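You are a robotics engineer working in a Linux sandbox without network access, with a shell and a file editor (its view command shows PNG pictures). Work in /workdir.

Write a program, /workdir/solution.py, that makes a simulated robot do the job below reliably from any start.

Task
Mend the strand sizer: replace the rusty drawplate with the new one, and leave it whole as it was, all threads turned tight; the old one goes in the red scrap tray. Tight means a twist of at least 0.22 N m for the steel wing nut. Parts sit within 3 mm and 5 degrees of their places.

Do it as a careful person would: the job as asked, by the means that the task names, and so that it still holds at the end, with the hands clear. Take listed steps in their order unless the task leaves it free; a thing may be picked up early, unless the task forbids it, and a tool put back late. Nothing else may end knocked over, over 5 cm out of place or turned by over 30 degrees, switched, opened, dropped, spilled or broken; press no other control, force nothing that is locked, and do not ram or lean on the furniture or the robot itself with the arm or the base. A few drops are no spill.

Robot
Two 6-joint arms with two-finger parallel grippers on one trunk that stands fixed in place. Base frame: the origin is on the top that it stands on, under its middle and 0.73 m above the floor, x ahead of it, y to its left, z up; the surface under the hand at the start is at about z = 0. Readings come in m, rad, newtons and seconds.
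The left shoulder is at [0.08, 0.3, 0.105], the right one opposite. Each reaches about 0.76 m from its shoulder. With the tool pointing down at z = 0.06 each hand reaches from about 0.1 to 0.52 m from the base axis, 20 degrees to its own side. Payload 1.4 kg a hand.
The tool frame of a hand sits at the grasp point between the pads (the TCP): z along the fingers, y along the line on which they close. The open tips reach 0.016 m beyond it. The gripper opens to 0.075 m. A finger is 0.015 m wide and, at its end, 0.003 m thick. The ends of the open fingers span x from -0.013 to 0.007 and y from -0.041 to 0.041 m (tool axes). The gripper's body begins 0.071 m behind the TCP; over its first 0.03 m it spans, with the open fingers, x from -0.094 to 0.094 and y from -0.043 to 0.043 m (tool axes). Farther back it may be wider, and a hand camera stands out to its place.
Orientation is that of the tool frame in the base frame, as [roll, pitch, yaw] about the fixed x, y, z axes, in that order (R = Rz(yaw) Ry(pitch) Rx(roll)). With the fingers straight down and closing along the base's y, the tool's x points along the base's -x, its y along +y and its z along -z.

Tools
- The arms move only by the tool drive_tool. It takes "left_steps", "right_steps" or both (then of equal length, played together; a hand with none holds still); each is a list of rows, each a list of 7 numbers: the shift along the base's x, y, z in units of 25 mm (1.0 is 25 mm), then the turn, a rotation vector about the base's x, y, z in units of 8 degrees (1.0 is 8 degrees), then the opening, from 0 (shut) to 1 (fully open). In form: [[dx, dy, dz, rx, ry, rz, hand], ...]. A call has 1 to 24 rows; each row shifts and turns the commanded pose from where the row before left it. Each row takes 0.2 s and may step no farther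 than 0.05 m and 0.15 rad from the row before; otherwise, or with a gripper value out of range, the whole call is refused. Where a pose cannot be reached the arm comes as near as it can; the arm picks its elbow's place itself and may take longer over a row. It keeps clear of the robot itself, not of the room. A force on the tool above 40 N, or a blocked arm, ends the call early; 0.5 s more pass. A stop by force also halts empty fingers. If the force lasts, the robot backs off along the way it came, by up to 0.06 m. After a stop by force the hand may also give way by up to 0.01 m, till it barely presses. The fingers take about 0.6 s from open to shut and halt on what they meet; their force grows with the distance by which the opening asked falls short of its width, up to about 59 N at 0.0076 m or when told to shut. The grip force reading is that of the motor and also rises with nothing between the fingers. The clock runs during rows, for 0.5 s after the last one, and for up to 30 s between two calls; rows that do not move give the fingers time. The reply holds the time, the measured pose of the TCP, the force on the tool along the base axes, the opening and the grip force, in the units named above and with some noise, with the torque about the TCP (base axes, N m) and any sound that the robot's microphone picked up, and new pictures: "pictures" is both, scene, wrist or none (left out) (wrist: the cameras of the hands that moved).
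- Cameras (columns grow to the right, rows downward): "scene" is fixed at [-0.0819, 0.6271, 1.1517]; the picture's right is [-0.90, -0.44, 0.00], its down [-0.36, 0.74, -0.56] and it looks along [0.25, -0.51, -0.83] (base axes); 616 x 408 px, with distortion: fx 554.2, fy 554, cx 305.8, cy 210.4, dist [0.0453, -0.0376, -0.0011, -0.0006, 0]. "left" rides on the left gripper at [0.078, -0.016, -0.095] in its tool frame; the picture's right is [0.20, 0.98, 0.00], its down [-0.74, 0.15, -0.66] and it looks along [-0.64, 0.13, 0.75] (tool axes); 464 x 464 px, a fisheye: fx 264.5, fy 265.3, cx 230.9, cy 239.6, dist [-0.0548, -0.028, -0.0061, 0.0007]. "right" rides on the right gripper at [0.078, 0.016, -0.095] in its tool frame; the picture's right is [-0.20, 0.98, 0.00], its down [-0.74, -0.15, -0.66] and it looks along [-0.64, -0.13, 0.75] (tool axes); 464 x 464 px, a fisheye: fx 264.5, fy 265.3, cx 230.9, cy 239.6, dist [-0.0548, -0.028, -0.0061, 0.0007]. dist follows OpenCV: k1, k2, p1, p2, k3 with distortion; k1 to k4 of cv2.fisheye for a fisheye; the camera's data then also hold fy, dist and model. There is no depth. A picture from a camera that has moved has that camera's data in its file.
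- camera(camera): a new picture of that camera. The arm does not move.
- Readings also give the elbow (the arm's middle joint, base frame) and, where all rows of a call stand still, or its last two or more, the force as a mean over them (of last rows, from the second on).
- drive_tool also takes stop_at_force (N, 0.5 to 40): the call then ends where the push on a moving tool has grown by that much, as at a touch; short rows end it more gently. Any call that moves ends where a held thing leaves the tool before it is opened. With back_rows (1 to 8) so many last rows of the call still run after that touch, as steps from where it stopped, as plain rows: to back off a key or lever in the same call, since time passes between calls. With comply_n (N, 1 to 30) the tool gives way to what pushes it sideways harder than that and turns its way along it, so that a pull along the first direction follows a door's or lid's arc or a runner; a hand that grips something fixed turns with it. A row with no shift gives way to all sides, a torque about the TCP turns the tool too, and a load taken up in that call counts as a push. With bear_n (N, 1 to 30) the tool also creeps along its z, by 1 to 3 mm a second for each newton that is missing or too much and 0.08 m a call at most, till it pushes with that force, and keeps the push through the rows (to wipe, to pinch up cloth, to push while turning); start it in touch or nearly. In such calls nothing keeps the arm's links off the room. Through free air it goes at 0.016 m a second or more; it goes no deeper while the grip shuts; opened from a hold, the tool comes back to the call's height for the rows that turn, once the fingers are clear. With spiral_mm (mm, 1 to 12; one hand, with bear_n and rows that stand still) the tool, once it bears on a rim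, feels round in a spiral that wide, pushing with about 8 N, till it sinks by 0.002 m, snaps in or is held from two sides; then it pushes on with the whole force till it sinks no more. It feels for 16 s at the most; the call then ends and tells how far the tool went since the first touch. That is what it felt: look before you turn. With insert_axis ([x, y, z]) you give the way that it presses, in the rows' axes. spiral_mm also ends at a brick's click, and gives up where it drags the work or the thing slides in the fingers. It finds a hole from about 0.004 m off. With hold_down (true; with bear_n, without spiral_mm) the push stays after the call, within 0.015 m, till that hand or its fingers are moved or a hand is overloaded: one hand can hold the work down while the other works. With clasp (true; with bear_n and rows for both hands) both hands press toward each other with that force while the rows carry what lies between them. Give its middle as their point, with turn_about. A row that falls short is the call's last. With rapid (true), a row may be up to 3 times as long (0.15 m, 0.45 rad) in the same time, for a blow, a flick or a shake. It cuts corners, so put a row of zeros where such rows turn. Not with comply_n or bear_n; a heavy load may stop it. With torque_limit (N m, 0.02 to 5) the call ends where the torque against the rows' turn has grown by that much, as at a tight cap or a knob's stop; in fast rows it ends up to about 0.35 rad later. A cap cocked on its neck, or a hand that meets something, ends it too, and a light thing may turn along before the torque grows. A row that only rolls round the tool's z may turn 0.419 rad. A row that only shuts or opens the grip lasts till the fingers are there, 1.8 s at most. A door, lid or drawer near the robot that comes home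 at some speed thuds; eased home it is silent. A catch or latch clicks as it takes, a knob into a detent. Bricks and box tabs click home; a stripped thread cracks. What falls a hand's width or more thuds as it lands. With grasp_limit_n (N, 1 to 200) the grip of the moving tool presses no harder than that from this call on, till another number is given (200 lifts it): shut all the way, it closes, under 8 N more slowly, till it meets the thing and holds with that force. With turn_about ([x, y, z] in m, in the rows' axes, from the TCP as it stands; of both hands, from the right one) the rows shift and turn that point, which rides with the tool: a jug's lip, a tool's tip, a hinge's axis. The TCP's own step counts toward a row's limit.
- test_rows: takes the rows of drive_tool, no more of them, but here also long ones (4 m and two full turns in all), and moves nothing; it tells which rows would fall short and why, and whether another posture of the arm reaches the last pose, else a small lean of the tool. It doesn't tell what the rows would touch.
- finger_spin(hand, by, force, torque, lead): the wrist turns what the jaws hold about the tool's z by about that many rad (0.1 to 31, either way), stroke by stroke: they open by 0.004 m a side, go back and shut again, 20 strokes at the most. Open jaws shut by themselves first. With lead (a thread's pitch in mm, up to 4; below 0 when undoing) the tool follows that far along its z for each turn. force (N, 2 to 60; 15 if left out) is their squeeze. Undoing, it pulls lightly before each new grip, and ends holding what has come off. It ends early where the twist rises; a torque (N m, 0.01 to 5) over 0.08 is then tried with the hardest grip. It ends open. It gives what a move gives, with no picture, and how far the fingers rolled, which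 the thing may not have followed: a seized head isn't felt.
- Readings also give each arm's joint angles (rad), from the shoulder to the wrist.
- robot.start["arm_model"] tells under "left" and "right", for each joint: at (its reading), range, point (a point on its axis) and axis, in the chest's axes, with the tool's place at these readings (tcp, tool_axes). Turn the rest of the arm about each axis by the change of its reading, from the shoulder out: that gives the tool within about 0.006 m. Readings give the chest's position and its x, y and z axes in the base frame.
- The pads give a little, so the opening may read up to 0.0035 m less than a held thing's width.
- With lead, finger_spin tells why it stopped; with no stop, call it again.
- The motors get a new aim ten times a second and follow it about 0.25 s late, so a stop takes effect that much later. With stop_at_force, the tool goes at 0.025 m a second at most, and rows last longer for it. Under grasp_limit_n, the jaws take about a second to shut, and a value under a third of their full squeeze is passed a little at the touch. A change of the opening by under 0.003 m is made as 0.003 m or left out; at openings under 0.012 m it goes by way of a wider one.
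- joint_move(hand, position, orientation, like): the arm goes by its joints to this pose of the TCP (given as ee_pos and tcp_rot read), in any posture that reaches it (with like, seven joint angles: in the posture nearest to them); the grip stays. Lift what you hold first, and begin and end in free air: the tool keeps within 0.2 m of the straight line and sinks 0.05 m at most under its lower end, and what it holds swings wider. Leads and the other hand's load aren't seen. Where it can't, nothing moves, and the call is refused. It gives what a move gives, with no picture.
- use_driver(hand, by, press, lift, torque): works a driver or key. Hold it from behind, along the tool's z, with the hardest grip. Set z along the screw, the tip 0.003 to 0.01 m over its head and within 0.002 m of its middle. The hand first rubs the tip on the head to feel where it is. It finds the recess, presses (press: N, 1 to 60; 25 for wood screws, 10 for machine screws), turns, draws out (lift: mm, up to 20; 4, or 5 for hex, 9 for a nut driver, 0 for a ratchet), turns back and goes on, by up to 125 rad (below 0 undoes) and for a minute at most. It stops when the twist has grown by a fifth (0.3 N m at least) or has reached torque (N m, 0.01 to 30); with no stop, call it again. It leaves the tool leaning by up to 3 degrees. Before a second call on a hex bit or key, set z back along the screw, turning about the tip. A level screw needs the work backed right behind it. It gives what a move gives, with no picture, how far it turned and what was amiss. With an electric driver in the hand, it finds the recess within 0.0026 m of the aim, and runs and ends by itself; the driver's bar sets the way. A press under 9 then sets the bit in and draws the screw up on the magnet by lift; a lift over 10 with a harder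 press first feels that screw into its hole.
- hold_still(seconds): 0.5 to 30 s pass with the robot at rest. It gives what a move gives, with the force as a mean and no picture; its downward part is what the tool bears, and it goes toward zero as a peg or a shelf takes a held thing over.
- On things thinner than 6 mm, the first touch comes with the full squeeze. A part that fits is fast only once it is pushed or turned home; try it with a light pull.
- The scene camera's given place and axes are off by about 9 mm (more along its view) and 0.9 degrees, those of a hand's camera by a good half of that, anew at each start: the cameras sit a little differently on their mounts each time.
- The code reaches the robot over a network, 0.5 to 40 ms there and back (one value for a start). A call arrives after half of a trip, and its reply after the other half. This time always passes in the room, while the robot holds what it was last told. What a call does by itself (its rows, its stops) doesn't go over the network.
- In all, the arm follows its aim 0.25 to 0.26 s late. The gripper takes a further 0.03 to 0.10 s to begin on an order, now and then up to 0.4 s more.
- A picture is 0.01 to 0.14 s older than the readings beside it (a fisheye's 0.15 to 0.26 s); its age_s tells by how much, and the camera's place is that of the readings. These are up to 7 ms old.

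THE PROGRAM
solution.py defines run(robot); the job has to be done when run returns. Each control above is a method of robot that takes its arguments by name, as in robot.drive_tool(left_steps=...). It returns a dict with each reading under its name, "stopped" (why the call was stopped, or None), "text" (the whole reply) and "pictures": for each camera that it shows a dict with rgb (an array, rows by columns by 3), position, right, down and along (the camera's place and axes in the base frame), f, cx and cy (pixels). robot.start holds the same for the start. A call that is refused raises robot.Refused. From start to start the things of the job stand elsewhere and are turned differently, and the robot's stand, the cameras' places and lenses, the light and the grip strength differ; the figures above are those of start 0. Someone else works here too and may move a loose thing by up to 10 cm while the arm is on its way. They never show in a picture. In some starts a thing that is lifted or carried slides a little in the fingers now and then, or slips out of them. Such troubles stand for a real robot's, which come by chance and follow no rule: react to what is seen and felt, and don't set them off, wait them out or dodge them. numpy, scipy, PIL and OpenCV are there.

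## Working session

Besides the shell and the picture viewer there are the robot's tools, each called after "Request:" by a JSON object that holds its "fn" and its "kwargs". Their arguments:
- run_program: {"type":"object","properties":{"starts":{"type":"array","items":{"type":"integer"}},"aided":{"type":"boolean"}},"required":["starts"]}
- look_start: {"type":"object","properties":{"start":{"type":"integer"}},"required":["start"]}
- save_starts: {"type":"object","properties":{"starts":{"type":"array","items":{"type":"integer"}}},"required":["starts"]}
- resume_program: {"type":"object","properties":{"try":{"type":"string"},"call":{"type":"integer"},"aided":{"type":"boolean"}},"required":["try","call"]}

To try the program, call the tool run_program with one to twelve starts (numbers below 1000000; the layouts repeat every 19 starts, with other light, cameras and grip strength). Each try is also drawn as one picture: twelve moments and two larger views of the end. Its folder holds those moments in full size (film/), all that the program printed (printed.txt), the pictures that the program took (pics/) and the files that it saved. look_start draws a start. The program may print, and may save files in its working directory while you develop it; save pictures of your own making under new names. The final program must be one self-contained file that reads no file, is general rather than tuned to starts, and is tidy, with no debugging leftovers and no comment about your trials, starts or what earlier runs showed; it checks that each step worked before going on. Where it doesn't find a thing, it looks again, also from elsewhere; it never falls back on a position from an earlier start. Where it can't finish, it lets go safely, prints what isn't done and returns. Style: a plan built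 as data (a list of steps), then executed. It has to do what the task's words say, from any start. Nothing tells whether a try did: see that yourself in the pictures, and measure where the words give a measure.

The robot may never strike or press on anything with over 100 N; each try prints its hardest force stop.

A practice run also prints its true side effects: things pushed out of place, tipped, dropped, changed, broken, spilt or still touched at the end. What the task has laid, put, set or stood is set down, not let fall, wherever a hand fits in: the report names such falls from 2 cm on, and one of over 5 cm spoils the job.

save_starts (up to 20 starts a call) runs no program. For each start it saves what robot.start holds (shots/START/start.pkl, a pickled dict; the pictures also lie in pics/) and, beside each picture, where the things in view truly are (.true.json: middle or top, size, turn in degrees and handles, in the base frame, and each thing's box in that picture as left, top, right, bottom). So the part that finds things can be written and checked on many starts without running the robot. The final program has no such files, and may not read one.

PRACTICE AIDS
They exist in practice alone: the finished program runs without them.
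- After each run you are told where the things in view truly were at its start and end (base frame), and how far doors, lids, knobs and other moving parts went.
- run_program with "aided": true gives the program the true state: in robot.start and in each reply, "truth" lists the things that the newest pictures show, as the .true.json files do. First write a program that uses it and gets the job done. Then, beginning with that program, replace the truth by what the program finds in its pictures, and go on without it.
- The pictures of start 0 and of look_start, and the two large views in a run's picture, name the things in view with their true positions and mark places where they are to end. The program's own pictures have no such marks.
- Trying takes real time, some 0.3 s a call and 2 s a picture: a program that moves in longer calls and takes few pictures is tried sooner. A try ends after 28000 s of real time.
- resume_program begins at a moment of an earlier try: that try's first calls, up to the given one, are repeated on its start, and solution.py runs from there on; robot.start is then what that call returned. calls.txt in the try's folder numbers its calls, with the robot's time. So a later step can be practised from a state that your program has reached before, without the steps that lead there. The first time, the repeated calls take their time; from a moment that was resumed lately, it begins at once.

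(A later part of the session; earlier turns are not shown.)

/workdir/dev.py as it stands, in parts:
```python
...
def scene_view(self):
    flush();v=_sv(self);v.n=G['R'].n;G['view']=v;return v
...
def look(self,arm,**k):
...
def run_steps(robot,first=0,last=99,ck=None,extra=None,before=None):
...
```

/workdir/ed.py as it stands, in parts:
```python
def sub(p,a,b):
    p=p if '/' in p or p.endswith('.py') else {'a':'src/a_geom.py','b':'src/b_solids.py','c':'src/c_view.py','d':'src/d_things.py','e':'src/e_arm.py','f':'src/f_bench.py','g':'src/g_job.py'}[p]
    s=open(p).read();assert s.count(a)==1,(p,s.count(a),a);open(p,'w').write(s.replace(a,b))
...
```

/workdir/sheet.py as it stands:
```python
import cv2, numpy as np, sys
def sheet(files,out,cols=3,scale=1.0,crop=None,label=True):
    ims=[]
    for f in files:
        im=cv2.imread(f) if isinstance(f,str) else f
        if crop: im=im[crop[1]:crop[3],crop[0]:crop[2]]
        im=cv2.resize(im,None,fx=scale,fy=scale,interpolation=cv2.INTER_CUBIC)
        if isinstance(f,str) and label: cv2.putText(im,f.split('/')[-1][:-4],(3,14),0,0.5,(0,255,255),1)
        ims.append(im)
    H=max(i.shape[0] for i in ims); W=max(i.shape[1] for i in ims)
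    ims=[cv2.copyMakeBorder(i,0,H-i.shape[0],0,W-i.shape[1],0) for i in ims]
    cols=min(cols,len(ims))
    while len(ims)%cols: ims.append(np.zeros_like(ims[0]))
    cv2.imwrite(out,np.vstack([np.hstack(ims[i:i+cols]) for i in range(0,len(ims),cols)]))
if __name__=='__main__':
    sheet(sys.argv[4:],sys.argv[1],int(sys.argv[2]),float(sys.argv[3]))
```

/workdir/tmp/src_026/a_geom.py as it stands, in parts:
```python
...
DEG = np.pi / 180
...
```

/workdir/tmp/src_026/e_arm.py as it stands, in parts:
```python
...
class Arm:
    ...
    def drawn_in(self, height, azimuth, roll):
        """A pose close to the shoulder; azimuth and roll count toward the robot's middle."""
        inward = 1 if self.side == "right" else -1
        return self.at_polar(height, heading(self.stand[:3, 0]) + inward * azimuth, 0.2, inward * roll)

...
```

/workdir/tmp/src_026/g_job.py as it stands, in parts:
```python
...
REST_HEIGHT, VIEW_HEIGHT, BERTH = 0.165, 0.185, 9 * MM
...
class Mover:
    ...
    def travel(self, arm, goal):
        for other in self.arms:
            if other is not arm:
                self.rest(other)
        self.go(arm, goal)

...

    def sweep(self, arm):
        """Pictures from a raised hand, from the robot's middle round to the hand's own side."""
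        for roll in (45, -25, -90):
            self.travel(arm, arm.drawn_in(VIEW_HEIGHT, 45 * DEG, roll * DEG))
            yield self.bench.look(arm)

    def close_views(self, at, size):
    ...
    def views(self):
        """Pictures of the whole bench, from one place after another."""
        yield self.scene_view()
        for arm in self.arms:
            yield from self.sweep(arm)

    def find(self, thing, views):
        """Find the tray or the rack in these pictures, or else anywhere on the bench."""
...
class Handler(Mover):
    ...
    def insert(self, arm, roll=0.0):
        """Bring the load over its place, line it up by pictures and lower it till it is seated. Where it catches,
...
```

```bash
cd /workdir; ls runs/026_start120/pics | grep png | tr '\n' ' '; echo; ls runs/026_start122/pics | grep png | tr '\n' ' '; cat dev.py; cat tmp/stub.py; cat show.sh
```

```text
000_left.png 000_right.png 000_scene.png 006_scene.png 010_left.png 012_left.png 015_left.png 021_right.png 023_right.png 026_right.png 031_right.png 033_right.png 096_right.png 101_right.png 108_right.png 116_right.png 123_left.png 126_left.png 183_left.png 187_left.png 195_left.png 199_left.png 202_left.png 206_left.png 211_left.png 218_left.png 225_right.png 227_right.png 233_right.png 236_right.png 244_right.png 248_right.png 251_right.png 256_right.png 260_right.png 267_right.png 273_left.png 277_left.png 280_left.png 282_left.png 284_left.png 288_left.png 297_left.png 303_right.png 306_right.png 311_right.png 313_right.png 318_right.png 320_right.png 322_right.png 332_right.png 338_right.png 341_right.png 345_right.png 348_right.png 350_right.png 359_right.png 365_right.png 367_right.png 369_right.png 374_right.png 377_right.png 383_right.png 386_right.png 388_right.png 400_right.png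 406_left.png 409_left.png 413_left.png 416_left.png 420_left.png 431_left.png 435_left.png 438_left.png 443_left.png 447_left.png 449_left.png 502_left.png 508_right.png 511_right.png 515_right.png 518_right.png 524_right.png 581_right.png 
000_left.png 000_right.png 000_scene.png 006_scene.png 010_left.png 012_left.png 015_left.png 021_right.png 023_right.png 026_right.png 031_right.png 034_right.png 101_right.png 105_right.png 113_right.png 120_left.png 123_left.png 181_left.png 185_left.png 192_left.png 197_left.png 200_left.png 204_left.png 207_left.png 215_left.png 222_right.png 224_right.png 228_right.png 231_right.png 239_right.png 243_right.png 246_right.png 251_right.png 256_right.png 263_right.png 270_left.png 272_left.png 275_left.png 277_left.png 279_left.png 283_left.png 292_left.png 299_right.png 301_right.png 304_right.png 306_right.png 310_right.png 312_right.png 314_right.png 324_right.png 329_right.png 332_right.png 336_right.png 340_right.png 342_right.png 352_right.png 354_right.png 361_right.png 364_right.png 374_right.png 376_right.png 385_right.png 390_right.png 393_right.png 398_right.png 401_right.png 404_right.png 414_right.png 420_left.png 424_left.png 428_left.png 431_left.png 434_left.png 443_left.png 448_left.png 451_left.png 456_left.png 459_left.png 461_left.png 517_left.png 523_right.png 526_right.png 531_right.png 534_right.png 537_right.png 543_right.png 546_right.png 554_right.png 556_right.png 561_right.png 563_right.png 572_right.png 575_right.png 581_right.png 584_right.png 594_right.png 597_right.png 602_right.png 605_right.png 614_right.png 617_right.png 622_right.png 628_right.png 637_right.png 641_right.png 647_right.png 652_right.png 706_right.png """dev harness: runs PLAN steps with checkpoints, logs and overlays"""
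from dv import *
import os, traceback, g_job, f_bench, c_view
from g_job import *
SKIP=('left_','right_','chest','clock','right joints','left joints','stops so','taken')
class Rec:
    def __init__(s,robot,n0=0): s.robot=robot;s.start=robot.start;s.Refused=robot.Refused;s.log=[('start',{},robot.start)];s.truth=robot.start.get('truth');s.n=n0;s.clock=0
    def __getattr__(s,n):
        def f(**k):
            r=getattr(s.robot,n)(**k);s.n+=1;s.log.append((n,k,{a:b for a,b in r.items() if a!='pictures' or KEEP}));s.clock=r.get('clock',s.clock)
            if r.get('truth'): s.truth=r['truth']
            ex=[l for l in r['text'].split('\n') if l and not l.startswith(SKIP)]
            if ex and n!='camera': print('   !',s.n,[e[:95] for e in ex])
            return r
        return f
KEEP=False
G=dict(R=None,fits=[],view=None,job=None,origin=None)
_fit=Fit.__init__
def fit_init(self,view,*a,**k):
    _fit(self,view,*a,**k);self.view=view;G['fits'].append(self)
Fit.__init__=fit_init
def flush():
    v=G['view']
    if v is None: return
    im=canvas(v,2);best={}
    for f in G['fits']:
        if f.view is v and hasattr(f,'good'):
            k=len(f.outline.view.size)*0+f.nplanes
            if k not in best or f.match>=best[k].match: best[k]=f
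    for f in best.values(): drawfit(im,f)
    cv2.imwrite(f'v{v.n:04d}.jpg',label(im,f'{v.n} '+' '.join(f'{f.match:.2f}/{f.count}' for f in best.values())))
    G['fits']=[];G['view']=None
def fit_init2(self,view,shape,*a,**k):
    self.nplanes=len(shape.planes);fit_init(self,view,shape,*a,**k)
Fit.__init__=fit_init2
_pic=Arm.picture
def picture(self):
    flush();r=self.robot.camera(camera=self.side)['pictures'][self.side];v=View(r);v.n=G['R'].n;G['view']=v;v.shot=r;return v
Arm.picture=picture
_sv=Mover.scene_view
def scene_view(self):
    flush();v=_sv(self);v.n=G['R'].n;G['view']=v;return v
Mover.scene_view=scene_view
_look=Bench.look
def look(self,arm,**k):
    t0=arm.tool;h0=arm.held;v=_look(self,arm,**k)
    s=f'  look {v.n} {arm.side} tool {arm.tool[:3,3]*1000} located {getattr(v,"located",None)} jump {np.r_[(arm.tool-t0)[:3,3]*1000,np.degrees(rotvec(arm.tool@inv(t0)))]}'
    if arm.load: s+=f'\n       felt {getattr(v,"felt",None)} held {arm.held[:3,3]*1000} change {mmdeg(six_of(inv(h0)@arm.held))} at {mmdeg(six_of(arm.tool@arm.held))}'
    print(s);truth()
    os.makedirs('views',exist_ok=True)
    pickle.dump(dict(shot=v.shot,pose=v.pose,doubt=v.doubt,hand=arm.hand,gap=arm.gap,side=arm.side,load=arm.load and arm.load.name,held=arm.held,
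        places={t.name:t.place for t in self.things()},mounted={p.name:p.mounted for p in self.parts.values()},truth=G['R'].truth,origin=G['origin']),open(f'views/{v.n:04d}.pkl','wb'))
    return v
Bench.look=look
def truth():
    R=G['R']
    if not R.truth: return
    if G['origin'] is None:
        c=[t['centre'] for t in R.truth if t['name']=='green clamp bar']
        if c: G['origin']=np.array([c[0][0],c[0][1],0])
    if G['origin'] is None: return
    now={(t['name'][-9:],*np.round((np.array(t['centre'])-G['origin'])*1000).astype(int).tolist(),t['yaw'],t['tilt']) for t in R.truth if 'centre' in t}
    seen=G.setdefault('seen',set());new=now-seen;seen|=now
    if new: print('       truth',sorted(new))
def traced(cls,name,show=lambda s,a,r:''):
    old=getattr(cls,name);static=isinstance(cls.__dict__[name],staticmethod)
    def f(self,*a,**k):
        r=old(*a,**k) if static else old(self,*a,**k)
        if G['R']: print(f'  {name} #{G["R"].n} t={G["R"].clock}',show(self,a,r))
        return r
    setattr(cls,name,f)
def st(arm): return f'tool {arm.tool[:3,3]*1000} roll {np.degrees(arm.polar(arm.tool)[2]):.0f} lag {(arm.reading-arm.aim)[:3,3]*1000} F {arm.force} Tz {arm.torque[2]:.2f} gap {arm.gap*1000:.1f}'
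traced(Handler,'choose',lambda s,a,r:f'{a[0].name} {r[0].side} {r[1].tool[:3,3]*1000} w {r[1].width*1000:.0f}/{r[1].opening*1000:.0f} makeshift {r[1].makeshift:.2f} lean {np.degrees(slant(a[0].place@r[1].tool)):.0f} roll {np.degrees(r[0].polar(a[0].place@r[1].tool)[2]):.0f}')
traced(Handler,'parking',lambda s,a,r:f'{a[1].name} {mmdeg(six_of(r))}')
traced(Handler,'lower',lambda s,a,r:f'above {r*1000:.1f} '+st(a[0]))
traced(Handler,'lift',lambda s,a,r:st(a[0]))
traced(Mover,'go',lambda s,a,r:st(a[0]))
traced(Job,'stroke',lambda s,a,r:f'{r} z {a[1].place[2,3]*1000:.1f} '+st(a[0]))
traced(Job,'comes_off',lambda s,a,r:f'{r} '+st(a[0]))
traced(Job,'tighten',lambda s,a,r:st(a[0]))
traced(Arm,'settle',lambda s,a,r:f'miss {apart(s.eased(a[0])[0],s.tool,.06)*1000:.1f} '+st(s))
for nm in ('follow','find','follow_nut','seated'): traced(Bench,nm,lambda s,a,r:f'{a[1].name} {r} '+(f'{mmdeg(six_of(a[1].place))}' if a[1].place is not None else ''))
def where(p): return f'{p.place[:3,3]*1000} tilt {np.degrees(np.arccos(p.place[2,2].clip(-1,1))):.0f}' if p.place is not None else None
traced(Bench,'identify',lambda s,a,r:f'{a[1].name} near {a[2][0][:3,3]*1000} {r} merit {s.last[0]:.2f} {where(a[1])}')
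traced(Bench,'oddities',lambda s,a,r:f'view {getattr(a[0],"n",0)} '+' '.join(f'{m*1e6:.0f}@{(p*1000).round()}' for m,p in r))
traced(Handler,'release',lambda s,a,r:st(a[0]))
traced(Handler,'square_up',lambda s,a,r:st(a[0]))
traced(Handler,'grip',lambda s,a,r:st(a[0]))
def save(job,name):
    rs=[(a,a.robot,a.reply) for a in job.arms];R=job.robot;job.robot=None
    for a,_,r in rs: a.robot=None;a.reply={k:v for k,v in r.items() if k!='pictures'}
    pickle.dump((job,R.n,G['origin']),open(name,'wb'));job.robot=R
    for a,_,r in rs: a.robot=R;a.reply=r
def load(name,robot):
    job,n,G['origin']=pickle.load(open(name,'rb'));R=Rec(robot,n);job.robot=R
    fresh=Bench();job.bench.__dict__.setdefault('shunned',[])
    for a in job.arms: a.__dict__.setdefault('halted',False)
    for old,new in zip([job.bench.sizer,job.bench.robot,job.bench.tray,job.bench.rack,job.bench.leaflet,*job.bench.parts.values()],[fresh.sizer,fresh.robot,fresh.tray,fresh.rack,fresh.leaflet,*fresh.parts.values()]):
        keep={k:v for k,v in old.__dict__.items() if k in('place','mounted')};old.__dict__.update(new.__dict__);old.__dict__.update(keep)
    for a in job.arms: a.robot=R
    return job,R
def run_steps(robot,first=0,last=99,ck=None,extra=None,before=None):
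    sys.stdout=open('out.txt','w',buffering=1);t0=time.time()
    if ck: job,R=load(f'/workdir/runs/{ck}/ck{first}.pkl',robot)
    else: R=Rec(robot);job=None
    G['R']=R;truth()
    try:
        job=job or Job(R)
        if extra: extra(job,R)
        else:
          for i,(step,name) in list(enumerate(PLAN))[first:last]:
            print(f'== {i} {step} {name} call {R.n} t={R.clock} real {time.time()-t0:.0f}')
            if before: before(job,i)
            if not job.attempt(getattr(job,step),*([job.bench.parts[name]] if name else [])):
                print('GAVE UP',i,step,name,file=sys.__stdout__);print('GAVE UP')
                job.attempt(job.let_go);break
            if before: before(job,-1)
            save(job,f'ck{i+1}.pkl')
    except Exception as e:
        traceback.print_exc(file=sys.stdout);print('FAILED',repr(e),file=sys.__stdout__)
    finally:
        flush();print('real',time.time()-t0,'cpu',time.process_time());pickle.dump(R.log,open('log.pkl','wb'));sys.stdout=sys.__stdout__
        if job and before: before(job,-1)
        if job: save(job,'end.pkl')
import sys,os; sys.path.insert(0,'/workdir'); sys.path.insert(0,'/workdir/tmp')
import dev, drops, force
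F={100:'trouble',101:5.0,102:-5.0,103:'trouble'}
S={104:{1:'drop',9:'drop'},105:{5:'drop',11:'drop'}}
def run(robot):
    s=int(os.getcwd().split('start')[-1])
    dev.run_steps(robot,0,99,before=force.hook(F[s]) if s in F else drops.hook(S[s],s) if s in S else None)
#!/bin/bash
# show.sh rundir [from-pattern [to-pattern]]
sed -n "/${2:-==}/,/${3:-^real}/p" runs/$1/out.txt | grep -v 'File\|\^\^\|~~~' | sed "s/[\"']stopped in row \([0-9]*\) [^:]*: the force on the tool changed.*/touch \1/; s/  */ /g; s/\[ /[/g; s/ \]/]/g" | cut -c1-190
```

```bash
cd /workdir; P=runs/026_start122/pics; python3 sheet.py tmp/s.png 5 0.8 $P/523_right.png $P/526_right.png $P/531_right.png $P/534_right.png $P/537_right.png $P/543_right.png $P/546_right.png $P/554_right.png $P/556_right.png $P/572_right.png $P/584_right.png $P/605_right.png $P/622_right.png $P/647_right.png $P/652_right.png;  P=runs/026_start120/pics; python3 sheet.py tmp/s2.png 5 0.8 $P/096_right.png $P/101_right.png $P/108_right.png $P/116_right.png $P/123_left.png $P/345_right.png $P/348_right.png $P/350_right.png $P/359_right.png $P/365_right.png $P/367_right.png $P/369_right.png $P/374_right.png $P/377_right.png $P/508_right.png
```

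```text
(no output)
```

View /workdir/tmp/s.png

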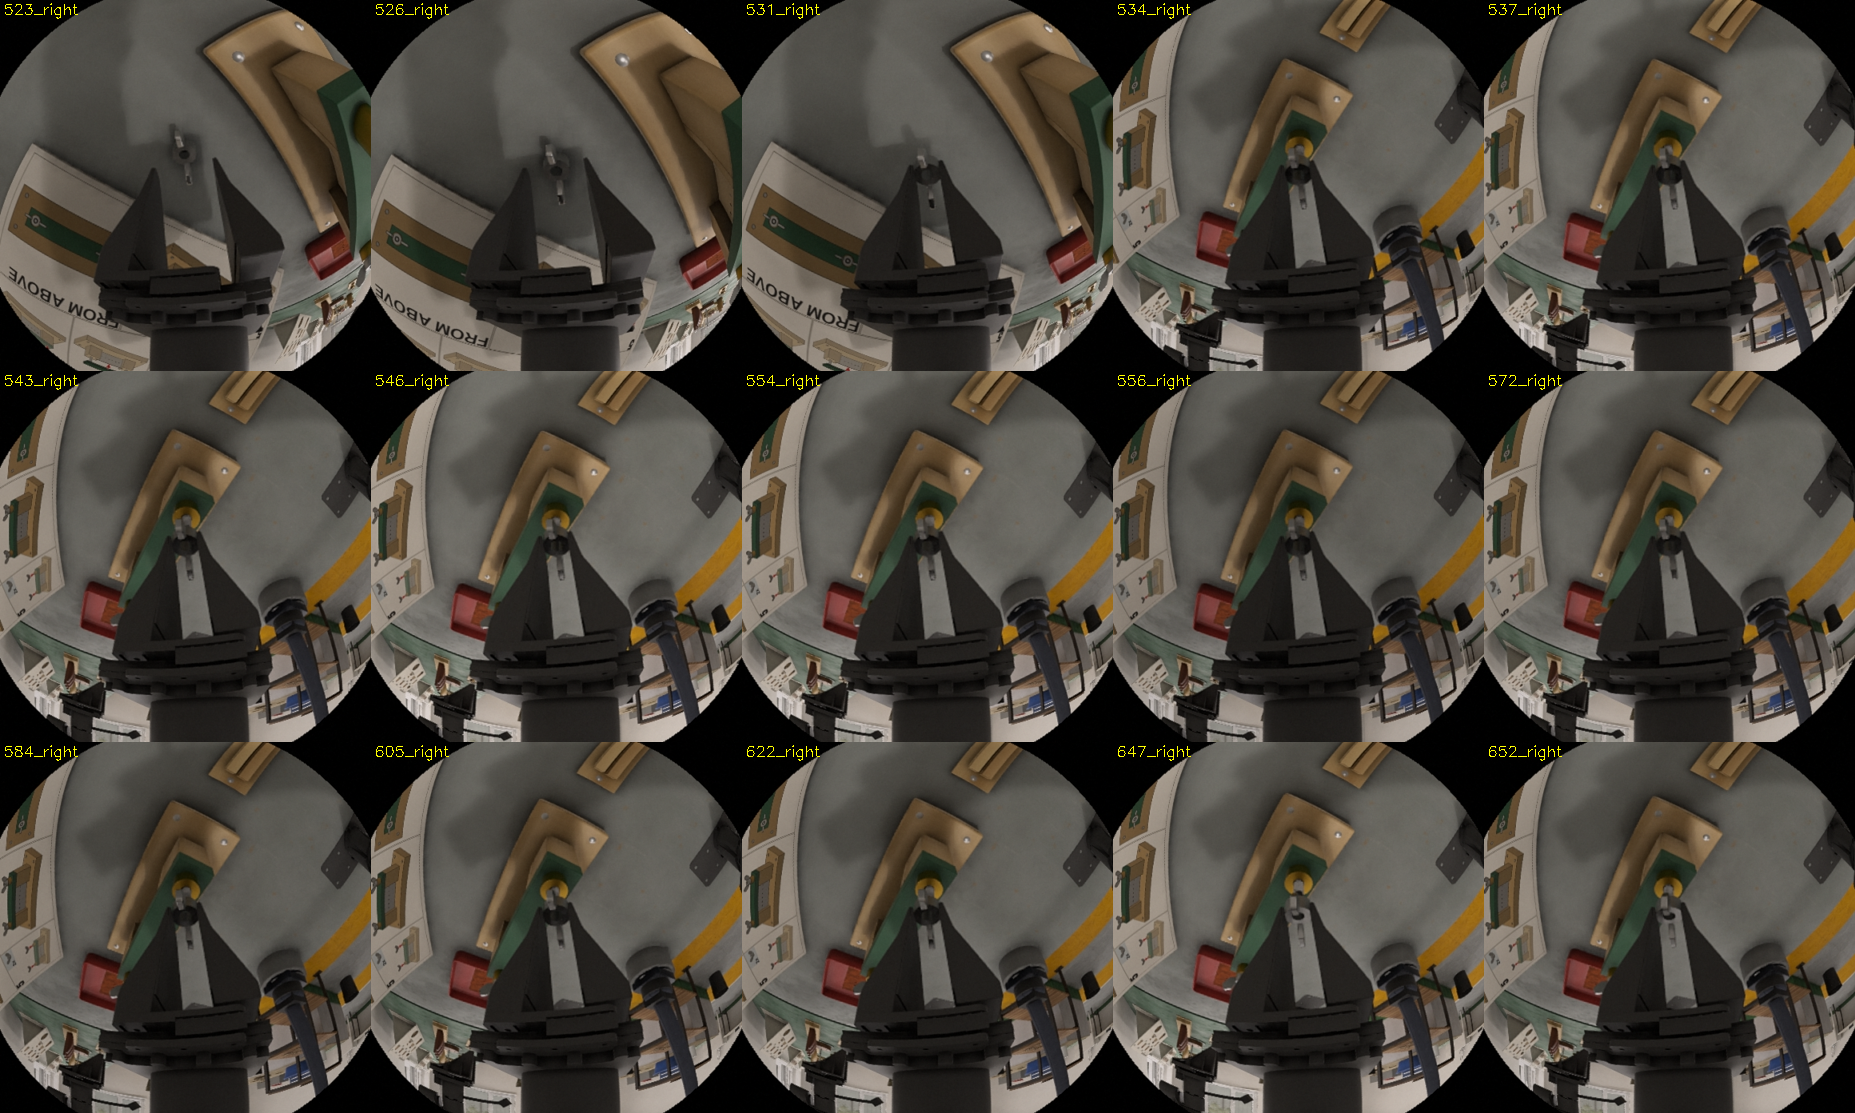

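View /workdir/tmp/s2.png

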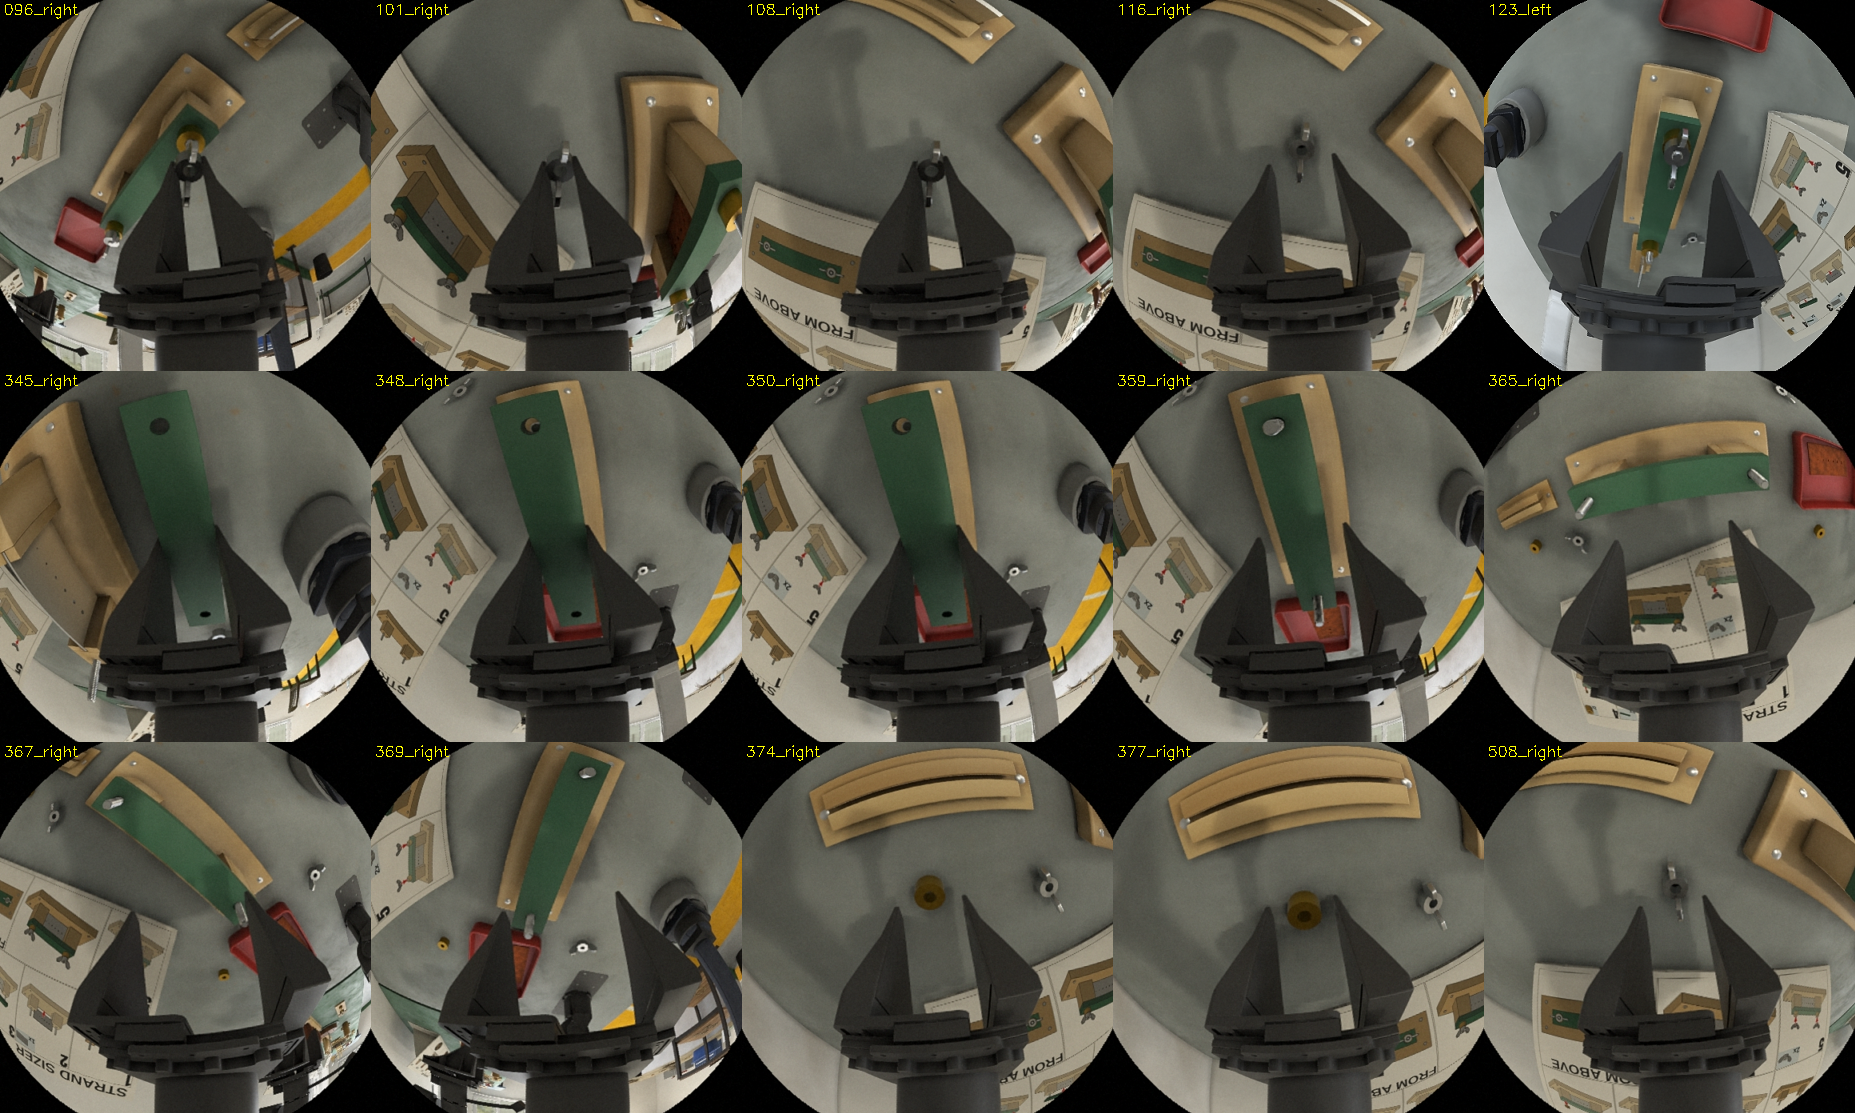

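```bash
cd /workdir; cat ed.py; python3 - <<'E'
from ed import *
sub('g','''    def sweep(self, arm):
        """Pictures from a raised hand, from the robot's middle round to the hand's own side."""
        for roll in (45, -25, -90):
            self.travel(arm, arm.drawn_in(VIEW_HEIGHT, 45 * DEG, roll * DEG))
            yield self.bench.look(arm)
''','''    def sweep(self, arm, azimuth=45):
        """Pictures from a raised hand, from the robot's middle round to the hand's own side."""
        for roll in (45, -25, -90):
            self.travel(arm, arm.drawn_in(VIEW_HEIGHT, azimuth * DEG, roll * DEG))
            yield self.bench.look(arm)
''')
sub('g','''        yield self.scene_view()
        for arm in self.arms:
            yield from self.sweep(arm)

    def find(''','''        yield self.scene_view()
        for azimuth, arm in product((5, 30), self.arms[::-1]):
            yield from self.sweep(arm, azimuth)

    def find(''')
E
cat > solution.py <<'E'
import sys,os; sys.path.insert(0,'/workdir'); sys.path.insert(0,'/workdir/tmp')
import dev
def run(robot):
    dev.run_steps(robot,0,99)
E
cp solution.py tmp/stub0.py; cat dv.py | head -30
```

```text
def sub(p,a,b):
    p=p if '/' in p or p.endswith('.py') else {'a':'src/a_geom.py','b':'src/b_solids.py','c':'src/c_view.py','d':'src/d_things.py','e':'src/e_arm.py','f':'src/f_bench.py','g':'src/g_job.py'}[p]
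    s=open(p).read();assert s.count(a)==1,(p,s.count(a),a);open(p,'w').write(s.replace(a,b))
def cut(p,a,b,new):
    """replace from marker a up to (not including) marker b"""
    p=p if '/' in p or p.endswith('.py') else {'a':'src/a_geom.py','b':'src/b_solids.py','c':'src/c_view.py','d':'src/d_things.py','e':'src/e_arm.py','f':'src/f_bench.py','g':'src/g_job.py'}[p]
    s=open(p).read();assert s.count(a)==1,(p,s.count(a),a);i=s.index(a);j=s.index(b,i+1) if b else len(s);open(p,'w').write(s[:i]+new+s[j:])
import sys; sys.path[:0]=['/workdir/src','/workdir']
import pickle, time
from c_view import *
from sheet import sheet
np.set_printoptions(precision=2,suppress=True,linewidth=170)
def toolpose(r,h): return pose(r[h+'_ee_pos'],Rotation.from_euler('xyz',r[h+'_tcp_rot']).as_matrix())
def canvas(view,s=2): return cv2.resize(np.clip(view.rgb[...,::-1],0,255).astype(np.uint8),None,fx=s,fy=s,interpolation=cv2.INTER_CUBIC)
def dots(im,px,col,s=2,r=1):
    for p in px: cv2.circle(im,tuple(np.round(((p+.5)*s-.5)*16).astype(int).tolist()),int(r*16),col,-1,cv2.LINE_AA,4)
def drawshape(im,view,shape,place,others=(),col=(255,0,255),s=2,r=0.7):
    o=Outline(view,shape,place,others,margin=0.5); dots(im,o.pixels(place),col,s,r)
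def drawfit(im,f,s=2,r=0.8):
    if not hasattr(f,'good'): return
    px=f.outline.pixels(f.place); dots(im,px[f.good],(0,255,0),s,r); dots(im,px[~f.good],(0,0,255),s,r)
def mmdeg(x): return np.r_[x[:3]*1000,np.degrees(x[3:])]
def label(im,t): cv2.putText(im,str(t),(3,18),0,.6,(0,255,255),2); return im
```

Request:
{"fn": "run_program", "kwargs": {"starts": [113,120,121,122,126,127,128,129,130,131,132,133], "aided": true}}

```text
start 113: the program ran to its end; ended at 2057 s after 1069 calls; force stops 0; side effects: none; picture: runs/027_start113/film.png
truly, at the start (base frame, m): new drawplate middle [0.28, -0.29, 0.034], turned -90.0 degrees; green clamp bar middle [0.28, -0.04, 0.088], turned -90.0 degrees; brass collar middle [0.28, 0.034, 0.103], turned -90.0 degrees; brass collar middle [0.28, -0.114, 0.103], turned -90.0 degrees; steel wing nut middle [0.28, 0.034, 0.122], turned -90.0 degrees; steel wing nut middle [0.28, -0.114, 0.122], turned -90.0 degrees; rusty drawplate middle [0.28, -0.04, 0.052], turned -90.0 degrees; sizer scrap top [0.3, 0.22, 0.004], turned -90.0 degrees; red scrap tray middle [0.3, 0.22, 0.015], turned -90.0 degrees; leaflet middle [0.56, 0.004, 0.133], turned -82.0 degrees; narrow key stave middle [0.385, 0.72, 0.073], turned 180.0 degrees
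truly, at the end (base frame, m): new drawplate middle [0.28, -0.04, 0.052], turned -90.0 degrees; green clamp bar middle [0.28, -0.04, 0.088], turned -90.0 degrees; brass collar middle [0.279, 0.034, 0.103], turned -80.0 degrees; brass collar middle [0.28, -0.115, 0.103], turned -173.0 degrees; steel wing nut middle [0.436, 0.093, 0.012], turned 58.0 degrees; steel wing nut middle [0.39, -0.111, 0.012], turned -120.0 degrees; rusty drawplate middle [0.283, 0.218, 0.005], turned -90.0 degrees; sizer scrap top [0.3, 0.22, 0.004], turned -90.0 degrees; red scrap tray middle [0.3, 0.22, 0.015], turned -90.0 degrees; leaflet middle [0.56, 0.004, 0.133], turned -82.0 degrees
GAVE UP 11 screw_on left wing nut

start 120: the program ran to its end; ended at 898 s after 523 calls; force stops 0; side effects: none; picture: runs/027_start120/film.png
truly, at the start (base frame, m): new drawplate middle [0.23, -0.29, 0.034], turned -90.0 degrees; green clamp bar middle [0.23, -0.04, 0.088], turned -90.0 degrees; brass collar middle [0.23, 0.034, 0.103], turned -90.0 degrees; brass collar middle [0.23, -0.114, 0.103], turned -90.0 degrees; steel wing nut middle [0.23, 0.034, 0.122], turned -90.0 degrees; steel wing nut middle [0.23, -0.114, 0.122], turned -90.0 degrees; rusty drawplate middle [0.23, -0.04, 0.052], turned -90.0 degrees; sizer scrap top [0.25, 0.22, 0.004], turned -90.0 degrees; red scrap tray middle [0.25, 0.22, 0.015], turned -90.0 degrees; leaflet middle [0.502, -0.111, 0.133], turned -74.0 degrees; narrow key stave middle [0.335, 0.72, 0.073], turned 180.0 degrees
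truly, at the end (base frame, m): new drawplate middle [0.23, -0.04, 0.052], turned -90.0 degrees; green clamp bar middle [0.231, -0.041, 0.088], turned -90.0 degrees; brass collar middle [0.23, 0.033, 0.103], turned -57.0 degrees; brass collar middle [0.23, -0.115, 0.103], turned -130.0 degrees; steel wing nut middle [0.23, 0.034, 0.122], turned 7.0 degrees; steel wing nut middle [0.23, -0.114, 0.122], turned -79.0 degrees; rusty drawplate middle [0.23, 0.223, 0.005], turned -87.0 degrees; sizer scrap top [0.25, 0.22, 0.004], turned -90.0 degrees; red scrap tray middle [0.25, 0.22, 0.015], turned -90.0 degrees; leaflet middle [0.502, -0.111, 0.133], turned -74.0 degrees; narrow key stave middle [0.335, 0.72, 0.073], turned 180.0 degrees

start 121: the program ran to its end; ended at 844 s after 535 calls; force stops 0; side effects: none; picture: runs/027_start121/film.png
truly, at the start (base frame, m): new drawplate middle [0.23, -0.34, 0.034], turned -90.0 degrees; green clamp bar middle [0.23, -0.09, 0.088], turned -90.0 degrees; brass collar middle [0.23, -0.016, 0.103], turned -90.0 degrees; brass collar middle [0.23, -0.164, 0.103], turned -90.0 degrees; steel wing nut middle [0.23, -0.016, 0.122], turned -90.0 degrees; steel wing nut middle [0.23, -0.164, 0.122], turned -90.0 degrees; sizer scrap top [0.25, 0.17, 0.004], turned -90.0 degrees; red scrap tray middle [0.25, 0.17, 0.015], turned -90.0 degrees; leaflet middle [0.493, -0.006, 0.133], turned -101.0 degrees; narrow key stave middle [0.335, 0.67, 0.073], turned 180.0 degrees
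truly, at the end (base frame, m): green clamp bar middle [0.229, -0.089, 0.088], turned -90.0 degrees; brass collar middle [0.229, -0.016, 0.103], turned -121.0 degrees; brass collar middle [0.229, -0.164, 0.103], turned -172.0 degrees; steel wing nut middle [0.23, -0.016, 0.122], turned -63.0 degrees; steel wing nut middle [0.23, -0.164, 0.122], turned -77.0 degrees; rusty drawplate middle [0.234, 0.175, 0.005], turned -88.0 degrees; sizer scrap top [0.25, 0.17, 0.004], turned -90.0 degrees; red scrap tray middle [0.25, 0.17, 0.015], turned -90.0 degrees; leaflet middle [0.493, -0.006, 0.133], turned -101.0 degrees

start 122: the program ran to its end; ended at 872 s after 542 calls; force stops 0; side effects: none; picture: runs/027_start122/film.png
truly, at the start (base frame, m): new drawplate middle [0.28, -0.29, 0.034], turned -90.0 degrees; green clamp bar middle [0.28, -0.04, 0.088], turned -90.0 degrees; brass collar middle [0.28, 0.034, 0.103], turned -90.0 degrees; brass collar middle [0.28, -0.114, 0.103], turned -90.0 degrees; steel wing nut middle [0.28, 0.034, 0.122], turned -90.0 degrees; steel wing nut middle [0.28, -0.114, 0.122], turned -90.0 degrees; rusty drawplate middle [0.28, -0.04, 0.052], turned -90.0 degrees; sizer scrap top [0.3, 0.22, 0.004], turned -90.0 degrees; red scrap tray middle [0.3, 0.22, 0.015], turned -90.0 degrees; leaflet middle [0.545, -0.004, 0.133], turned -79.0 degrees; narrow key stave middle [0.385, 0.72, 0.073], turned 180.0 degrees
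truly, at the end (base frame, m): new drawplate middle [0.28, -0.04, 0.052], turned -90.0 degrees; green clamp bar middle [0.281, -0.04, 0.088], turned -90.0 degrees; brass collar middle [0.28, 0.035, 0.103], turned -76.0 degrees; brass collar middle [0.279, -0.114, 0.103], turned -79.0 degrees; steel wing nut middle [0.28, 0.034, 0.122], turned 13.0 degrees; steel wing nut middle [0.28, -0.114, 0.122], turned -91.0 degrees; rusty drawplate middle [0.281, 0.219, 0.005], turned -94.0 degrees; sizer scrap top [0.3, 0.22, 0.004], turned -90.0 degrees; red scrap tray middle [0.3, 0.22, 0.015], turned -90.0 degrees; narrow key stave middle [0.385, 0.72, 0.073], turned 180.0 degrees; leaflet middle [0.545, -0.004, 0.133], turned -79.0 degrees

start 126: the program ran to its end; ended at 896 s after 537 calls; force stops 0; side effects: none; picture: runs/027_start126/film.png
truly, at the start (base frame, m): new drawplate middle [0.23, -0.29, 0.034], turned -90.0 degrees; green clamp bar middle [0.23, -0.04, 0.088], turned -90.0 degrees; brass collar middle [0.23, 0.034, 0.103], turned -90.0 degrees; brass collar middle [0.23, -0.114, 0.103], turned -90.0 degrees; steel wing nut middle [0.23, 0.034, 0.122], turned -90.0 degrees; steel wing nut middle [0.23, -0.114, 0.122], turned -90.0 degrees; rusty drawplate middle [0.23, -0.04, 0.052], turned -90.0 degrees; sizer scrap top [0.25, 0.22, 0.004], turned -90.0 degrees; leaflet middle [0.49, -0.154, 0.133], turned -70.0 degrees; red scrap tray middle [0.25, 0.22, 0.015], turned -90.0 degrees; narrow key stave middle [0.335, 0.72, 0.073], turned 180.0 degrees
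truly, at the end (base frame, m): new drawplate middle [0.23, -0.041, 0.052], turned -90.0 degrees; green clamp bar middle [0.23, -0.04, 0.088], turned -90.0 degrees; brass collar middle [0.23, 0.034, 0.103], turned -58.0 degrees; brass collar middle [0.229, -0.114, 0.103], turned -133.0 degrees; steel wing nut middle [0.23, 0.034, 0.122], turned 2.0 degrees; steel wing nut middle [0.23, -0.114, 0.122], turned -76.0 degrees; rusty drawplate middle [0.234, 0.22, 0.005], turned -89.0 degrees; sizer scrap top [0.25, 0.22, 0.004], turned -90.0 degrees; red scrap tray middle [0.25, 0.22, 0.015], turned -90.0 degrees; leaflet middle [0.49, -0.154, 0.133], turned -70.0 degrees

start 127: the program ran to its end; ended at 813 s after 498 calls; force stops 0; side effects: none; picture: runs/027_start127/film.png
truly, at the start (base frame, m): new drawplate middle [0.23, -0.39, 0.034], turned -90.0 degrees; green clamp bar middle [0.23, -0.14, 0.088], turned -90.0 degrees; brass collar middle [0.23, -0.066, 0.103], turned -90.0 degrees; brass collar middle [0.23, -0.214, 0.103], turned -90.0 degrees; steel wing nut middle [0.23, -0.066, 0.122], turned -90.0 degrees; steel wing nut middle [0.23, -0.214, 0.122], turned -90.0 degrees; rusty drawplate middle [0.23, -0.14, 0.052], turned -90.0 degrees; sizer scrap top [0.25, 0.12, 0.004], turned -90.0 degrees; leaflet middle [0.497, -0.22, 0.133], turned -79.0 degrees; red scrap tray middle [0.25, 0.12, 0.015], turned -90.0 degrees; narrow key stave middle [0.335, 0.62, 0.073], turned 180.0 degrees
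truly, at the end (base frame, m): new drawplate middle [0.23, -0.141, 0.052], turned 90.0 degrees; green clamp bar middle [0.23, -0.14, 0.088], turned -90.0 degrees; brass collar middle [0.229, -0.067, 0.103], turned -125.0 degrees; brass collar middle [0.229, -0.214, 0.103], turned -153.0 degrees; steel wing nut middle [0.23, -0.066, 0.122], turned -73.0 degrees; steel wing nut middle [0.23, -0.214, 0.122], turned 82.0 degrees; rusty drawplate middle [0.232, 0.12, 0.005], turned -90.0 degrees; sizer scrap top [0.25, 0.12, 0.004], turned -90.0 degrees; leaflet middle [0.497, -0.22, 0.133], turned -79.0 degrees; red scrap tray middle [0.25, 0.12, 0.015], turned -90.0 degrees

start 128: the program ran to its end; ended at 936 s after 532 calls; force stops 0; side effects: none; picture: runs/027_start128/film.png
truly, at the start (base frame, m): new drawplate middle [0.23, -0.29, 0.034], turned -90.0 degrees; green clamp bar middle [0.23, -0.04, 0.088], turned -90.0 degrees; brass collar middle [0.23, 0.034, 0.103], turned -90.0 degrees; brass collar middle [0.23, -0.114, 0.103], turned -90.0 degrees; steel wing nut middle [0.23, 0.034, 0.122], turned -90.0 degrees; steel wing nut middle [0.23, -0.114, 0.122], turned -90.0 degrees; rusty drawplate middle [0.23, -0.04, 0.052], turned -90.0 degrees; sizer scrap top [0.25, 0.22, 0.004], turned -90.0 degrees; red scrap tray middle [0.25, 0.22, 0.015], turned -90.0 degrees; leaflet middle [0.488, -0.02, 0.133], turned -99.0 degrees; narrow key stave middle [0.335, 0.72, 0.073], turned 180.0 degrees
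truly, at the end (base frame, m): new drawplate middle [0.23, -0.04, 0.052], turned -90.0 degrees; green clamp bar middle [0.23, -0.04, 0.088], turned -90.0 degrees; brass collar middle [0.231, 0.034, 0.103], turned -88.0 degrees; brass collar middle [0.229, -0.113, 0.103], turned 21.0 degrees; steel wing nut middle [0.23, 0.034, 0.122], turned -4.0 degrees; steel wing nut middle [0.23, -0.114, 0.122], turned -64.0 degrees; rusty drawplate middle [0.233, 0.222, 0.005], turned -87.0 degrees; sizer scrap top [0.25, 0.22, 0.004], turned -90.0 degrees; red scrap tray middle [0.25, 0.22, 0.015], turned -90.0 degrees; leaflet middle [0.488, -0.02, 0.133], turned -99.0 degrees; narrow key stave middle [0.335, 0.72, 0.073], turned 180.0 degrees

start 129: the program ran to its end; ended at 798 s after 521 calls; force stops 0; side effects: none; picture: runs/027_start129/film.png
truly, at the start (base frame, m): new drawplate middle [0.23, -0.34, 0.034], turned -90.0 degrees; green clamp bar middle [0.23, -0.09, 0.088], turned -90.0 degrees; brass collar middle [0.23, -0.016, 0.103], turned -90.0 degrees; brass collar middle [0.23, -0.164, 0.103], turned -90.0 degrees; steel wing nut middle [0.23, -0.016, 0.122], turned -90.0 degrees; steel wing nut middle [0.23, -0.164, 0.122], turned -90.0 degrees; rusty drawplate middle [0.23, -0.09, 0.052], turned -90.0 degrees; sizer scrap top [0.25, 0.17, 0.004], turned -90.0 degrees; red scrap tray middle [0.25, 0.17, 0.015], turned -90.0 degrees; leaflet middle [0.514, -0.013, 0.133], turned -96.0 degrees; narrow key stave middle [0.335, 0.67, 0.073], turned 180.0 degrees
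truly, at the end (base frame, m): green clamp bar middle [0.23, -0.09, 0.088], turned -90.0 degrees; brass collar middle [0.23, -0.016, 0.103], turned -122.0 degrees; brass collar middle [0.23, -0.164, 0.103], turned -142.0 degrees; steel wing nut middle [0.23, -0.016, 0.122], turned -71.0 degrees; steel wing nut middle [0.23, -0.164, 0.122], turned -90.0 degrees; rusty drawplate middle [0.229, 0.173, 0.005], turned -89.0 degrees; sizer scrap top [0.25, 0.17, 0.004], turned -90.0 degrees; red scrap tray middle [0.25, 0.17, 0.015], turned -90.0 degrees; leaflet middle [0.514, -0.013, 0.133], turned -96.0 degrees

start 130: the program ran to its end; ended at 895 s after 540 calls; force stops 0; side effects: none; picture: runs/027_start130/film.png
truly, at the start (base frame, m): new drawplate middle [0.23, -0.29, 0.034], turned -90.0 degrees; green clamp bar middle [0.23, -0.04, 0.088], turned -90.0 degrees; brass collar middle [0.23, 0.034, 0.103], turned -90.0 degrees; brass collar middle [0.23, -0.114, 0.103], turned -90.0 degrees; steel wing nut middle [0.23, 0.034, 0.122], turned -90.0 degrees; steel wing nut middle [0.23, -0.114, 0.122], turned -90.0 degrees; rusty drawplate middle [0.23, -0.04, 0.052], turned -90.0 degrees; sizer scrap top [0.25, 0.22, 0.004], turned -90.0 degrees; red scrap tray middle [0.25, 0.22, 0.015], turned -90.0 degrees; leaflet middle [0.576, -0.048, 0.133], turned -77.0 degrees; narrow key stave middle [0.335, 0.72, 0.073], turned 180.0 degrees
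truly, at the end (base frame, m): new drawplate middle [0.23, -0.04, 0.052], turned -90.0 degrees; green clamp bar middle [0.23, -0.041, 0.088], turned -90.0 degrees; brass collar middle [0.229, 0.034, 0.103], turned -86.0 degrees; brass collar middle [0.229, -0.114, 0.103], turned -131.0 degrees; steel wing nut middle [0.23, 0.034, 0.122], turned -4.0 degrees; steel wing nut middle [0.23, -0.114, 0.122], turned -80.0 degrees; rusty drawplate middle [0.229, 0.221, 0.005], turned -89.0 degrees; sizer scrap top [0.25, 0.22, 0.004], turned -90.0 degrees; red scrap tray middle [0.25, 0.22, 0.015], turned -90.0 degrees; leaflet middle [0.576, -0.048, 0.133], turned -77.0 degrees

start 131: the program ran to its end; ended at 851 s after 541 calls; force stops 0; side effects: none; picture: runs/027_start131/film.png
truly, at the start (base frame, m): new drawplate middle [0.28, -0.24, 0.034], turned -90.0 degrees; green clamp bar middle [0.28, 0.01, 0.088], turned -90.0 degrees; brass collar middle [0.28, 0.084, 0.103], turned -90.0 degrees; brass collar middle [0.28, -0.064, 0.103], turned -90.0 degrees; steel wing nut middle [0.28, 0.084, 0.122], turned -90.0 degrees; steel wing nut middle [0.28, -0.064, 0.122], turned -90.0 degrees; rusty drawplate middle [0.28, 0.01, 0.052], turned -90.0 degrees; sizer scrap top [0.3, 0.27, 0.004], turned -90.0 degrees; red scrap tray middle [0.3, 0.27, 0.015], turned -90.0 degrees; leaflet middle [0.566, -0.117, 0.133], turned -109.0 degrees
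truly, at the end (base frame, m): new drawplate middle [0.28, 0.009, 0.052], turned -90.0 degrees; green clamp bar middle [0.28, 0.011, 0.088], turned -90.0 degrees; brass collar middle [0.28, 0.085, 0.103], turned -45.0 degrees; brass collar middle [0.28, -0.064, 0.103], turned -133.0 degrees; steel wing nut middle [0.28, 0.084, 0.122], turned 6.0 degrees; steel wing nut middle [0.28, -0.064, 0.122], turned -82.0 degrees; rusty drawplate middle [0.285, 0.271, 0.005], turned -89.0 degrees; sizer scrap top [0.3, 0.27, 0.004], turned -90.0 degrees; red scrap tray middle [0.3, 0.27, 0.015], turned -90.0 degrees; leaflet middle [0.566, -0.117, 0.133], turned -109.0 degrees

start 132: the program ran to its end; ended at 830 s after 525 calls; force stops 0; side effects: none; picture: runs/027_start132/film.png
truly, at the start (base frame, m): new drawplate middle [0.28, -0.29, 0.034], turned -90.0 degrees; green clamp bar middle [0.28, -0.04, 0.088], turned -90.0 degrees; brass collar middle [0.28, 0.034, 0.103], turned -90.0 degrees; brass collar middle [0.28, -0.114, 0.103], turned -90.0 degrees; steel wing nut middle [0.28, 0.034, 0.122], turned -90.0 degrees; steel wing nut middle [0.28, -0.114, 0.122], turned -90.0 degrees; sizer scrap top [0.3, 0.22, 0.004], turned -90.0 degrees; red scrap tray middle [0.3, 0.22, 0.015], turned -90.0 degrees; leaflet middle [0.56, 0.004, 0.133], turned -82.0 degrees; narrow key stave middle [0.385, 0.72, 0.073], turned 180.0 degrees
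truly, at the end (base frame, m): new drawplate middle [0.28, -0.04, 0.052], turned -90.0 degrees; green clamp bar middle [0.28, -0.04, 0.088], turned -90.0 degrees; brass collar middle [0.28, 0.034, 0.103], turned -79.0 degrees; brass collar middle [0.28, -0.114, 0.103], turned -140.0 degrees; steel wing nut middle [0.28, 0.034, 0.122], turned 5.0 degrees; steel wing nut middle [0.28, -0.114, 0.122], turned -91.0 degrees; rusty drawplate middle [0.286, 0.22, 0.005], turned -90.0 degrees; sizer scrap top [0.3, 0.22, 0.004], turned -90.0 degrees; red scrap tray middle [0.3, 0.22, 0.015], turned -90.0 degrees; leaflet middle [0.56, 0.004, 0.133], turned -82.0 degrees

start 133: the program ran to its end; ended at 876 s after 524 calls; force stops 0; side effects: none; picture: runs/027_start133/film.png
truly, at the start (base frame, m): new drawplate middle [0.23, -0.29, 0.034], turned -90.0 degrees; green clamp bar middle [0.23, -0.04, 0.088], turned -90.0 degrees; brass collar middle [0.23, 0.034, 0.103], turned -90.0 degrees; brass collar middle [0.23, -0.114, 0.103], turned -90.0 degrees; steel wing nut middle [0.23, 0.034, 0.122], turned -90.0 degrees; steel wing nut middle [0.23, -0.114, 0.122], turned -90.0 degrees; rusty drawplate middle [0.23, -0.04, 0.052], turned -90.0 degrees; sizer scrap top [0.25, 0.22, 0.004], turned -90.0 degrees; red scrap tray middle [0.25, 0.22, 0.015], turned -90.0 degrees; leaflet middle [0.525, -0.066, 0.133], turned -109.0 degrees; narrow key stave middle [0.335, 0.72, 0.073], turned 180.0 degrees
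truly, at the end (base frame, m): new drawplate middle [0.23, -0.04, 0.052], turned -90.0 degrees; green clamp bar middle [0.23, -0.041, 0.088], turned -90.0 degrees; brass collar middle [0.23, 0.034, 0.103], turned -60.0 degrees; brass collar middle [0.23, -0.115, 0.103], turned -131.0 degrees; steel wing nut middle [0.23, 0.034, 0.122], turned -6.0 degrees; steel wing nut middle [0.23, -0.114, 0.122], turned -77.0 degrees; rusty drawplate middle [0.231, 0.22, 0.005], turned -90.0 degrees; sizer scrap top [0.25, 0.22, 0.004], turned -90.0 degrees; red scrap tray middle [0.25, 0.22, 0.015], turned -90.0 degrees; leaflet middle [0.525, -0.066, 0.133], turned -109.0 degrees
```

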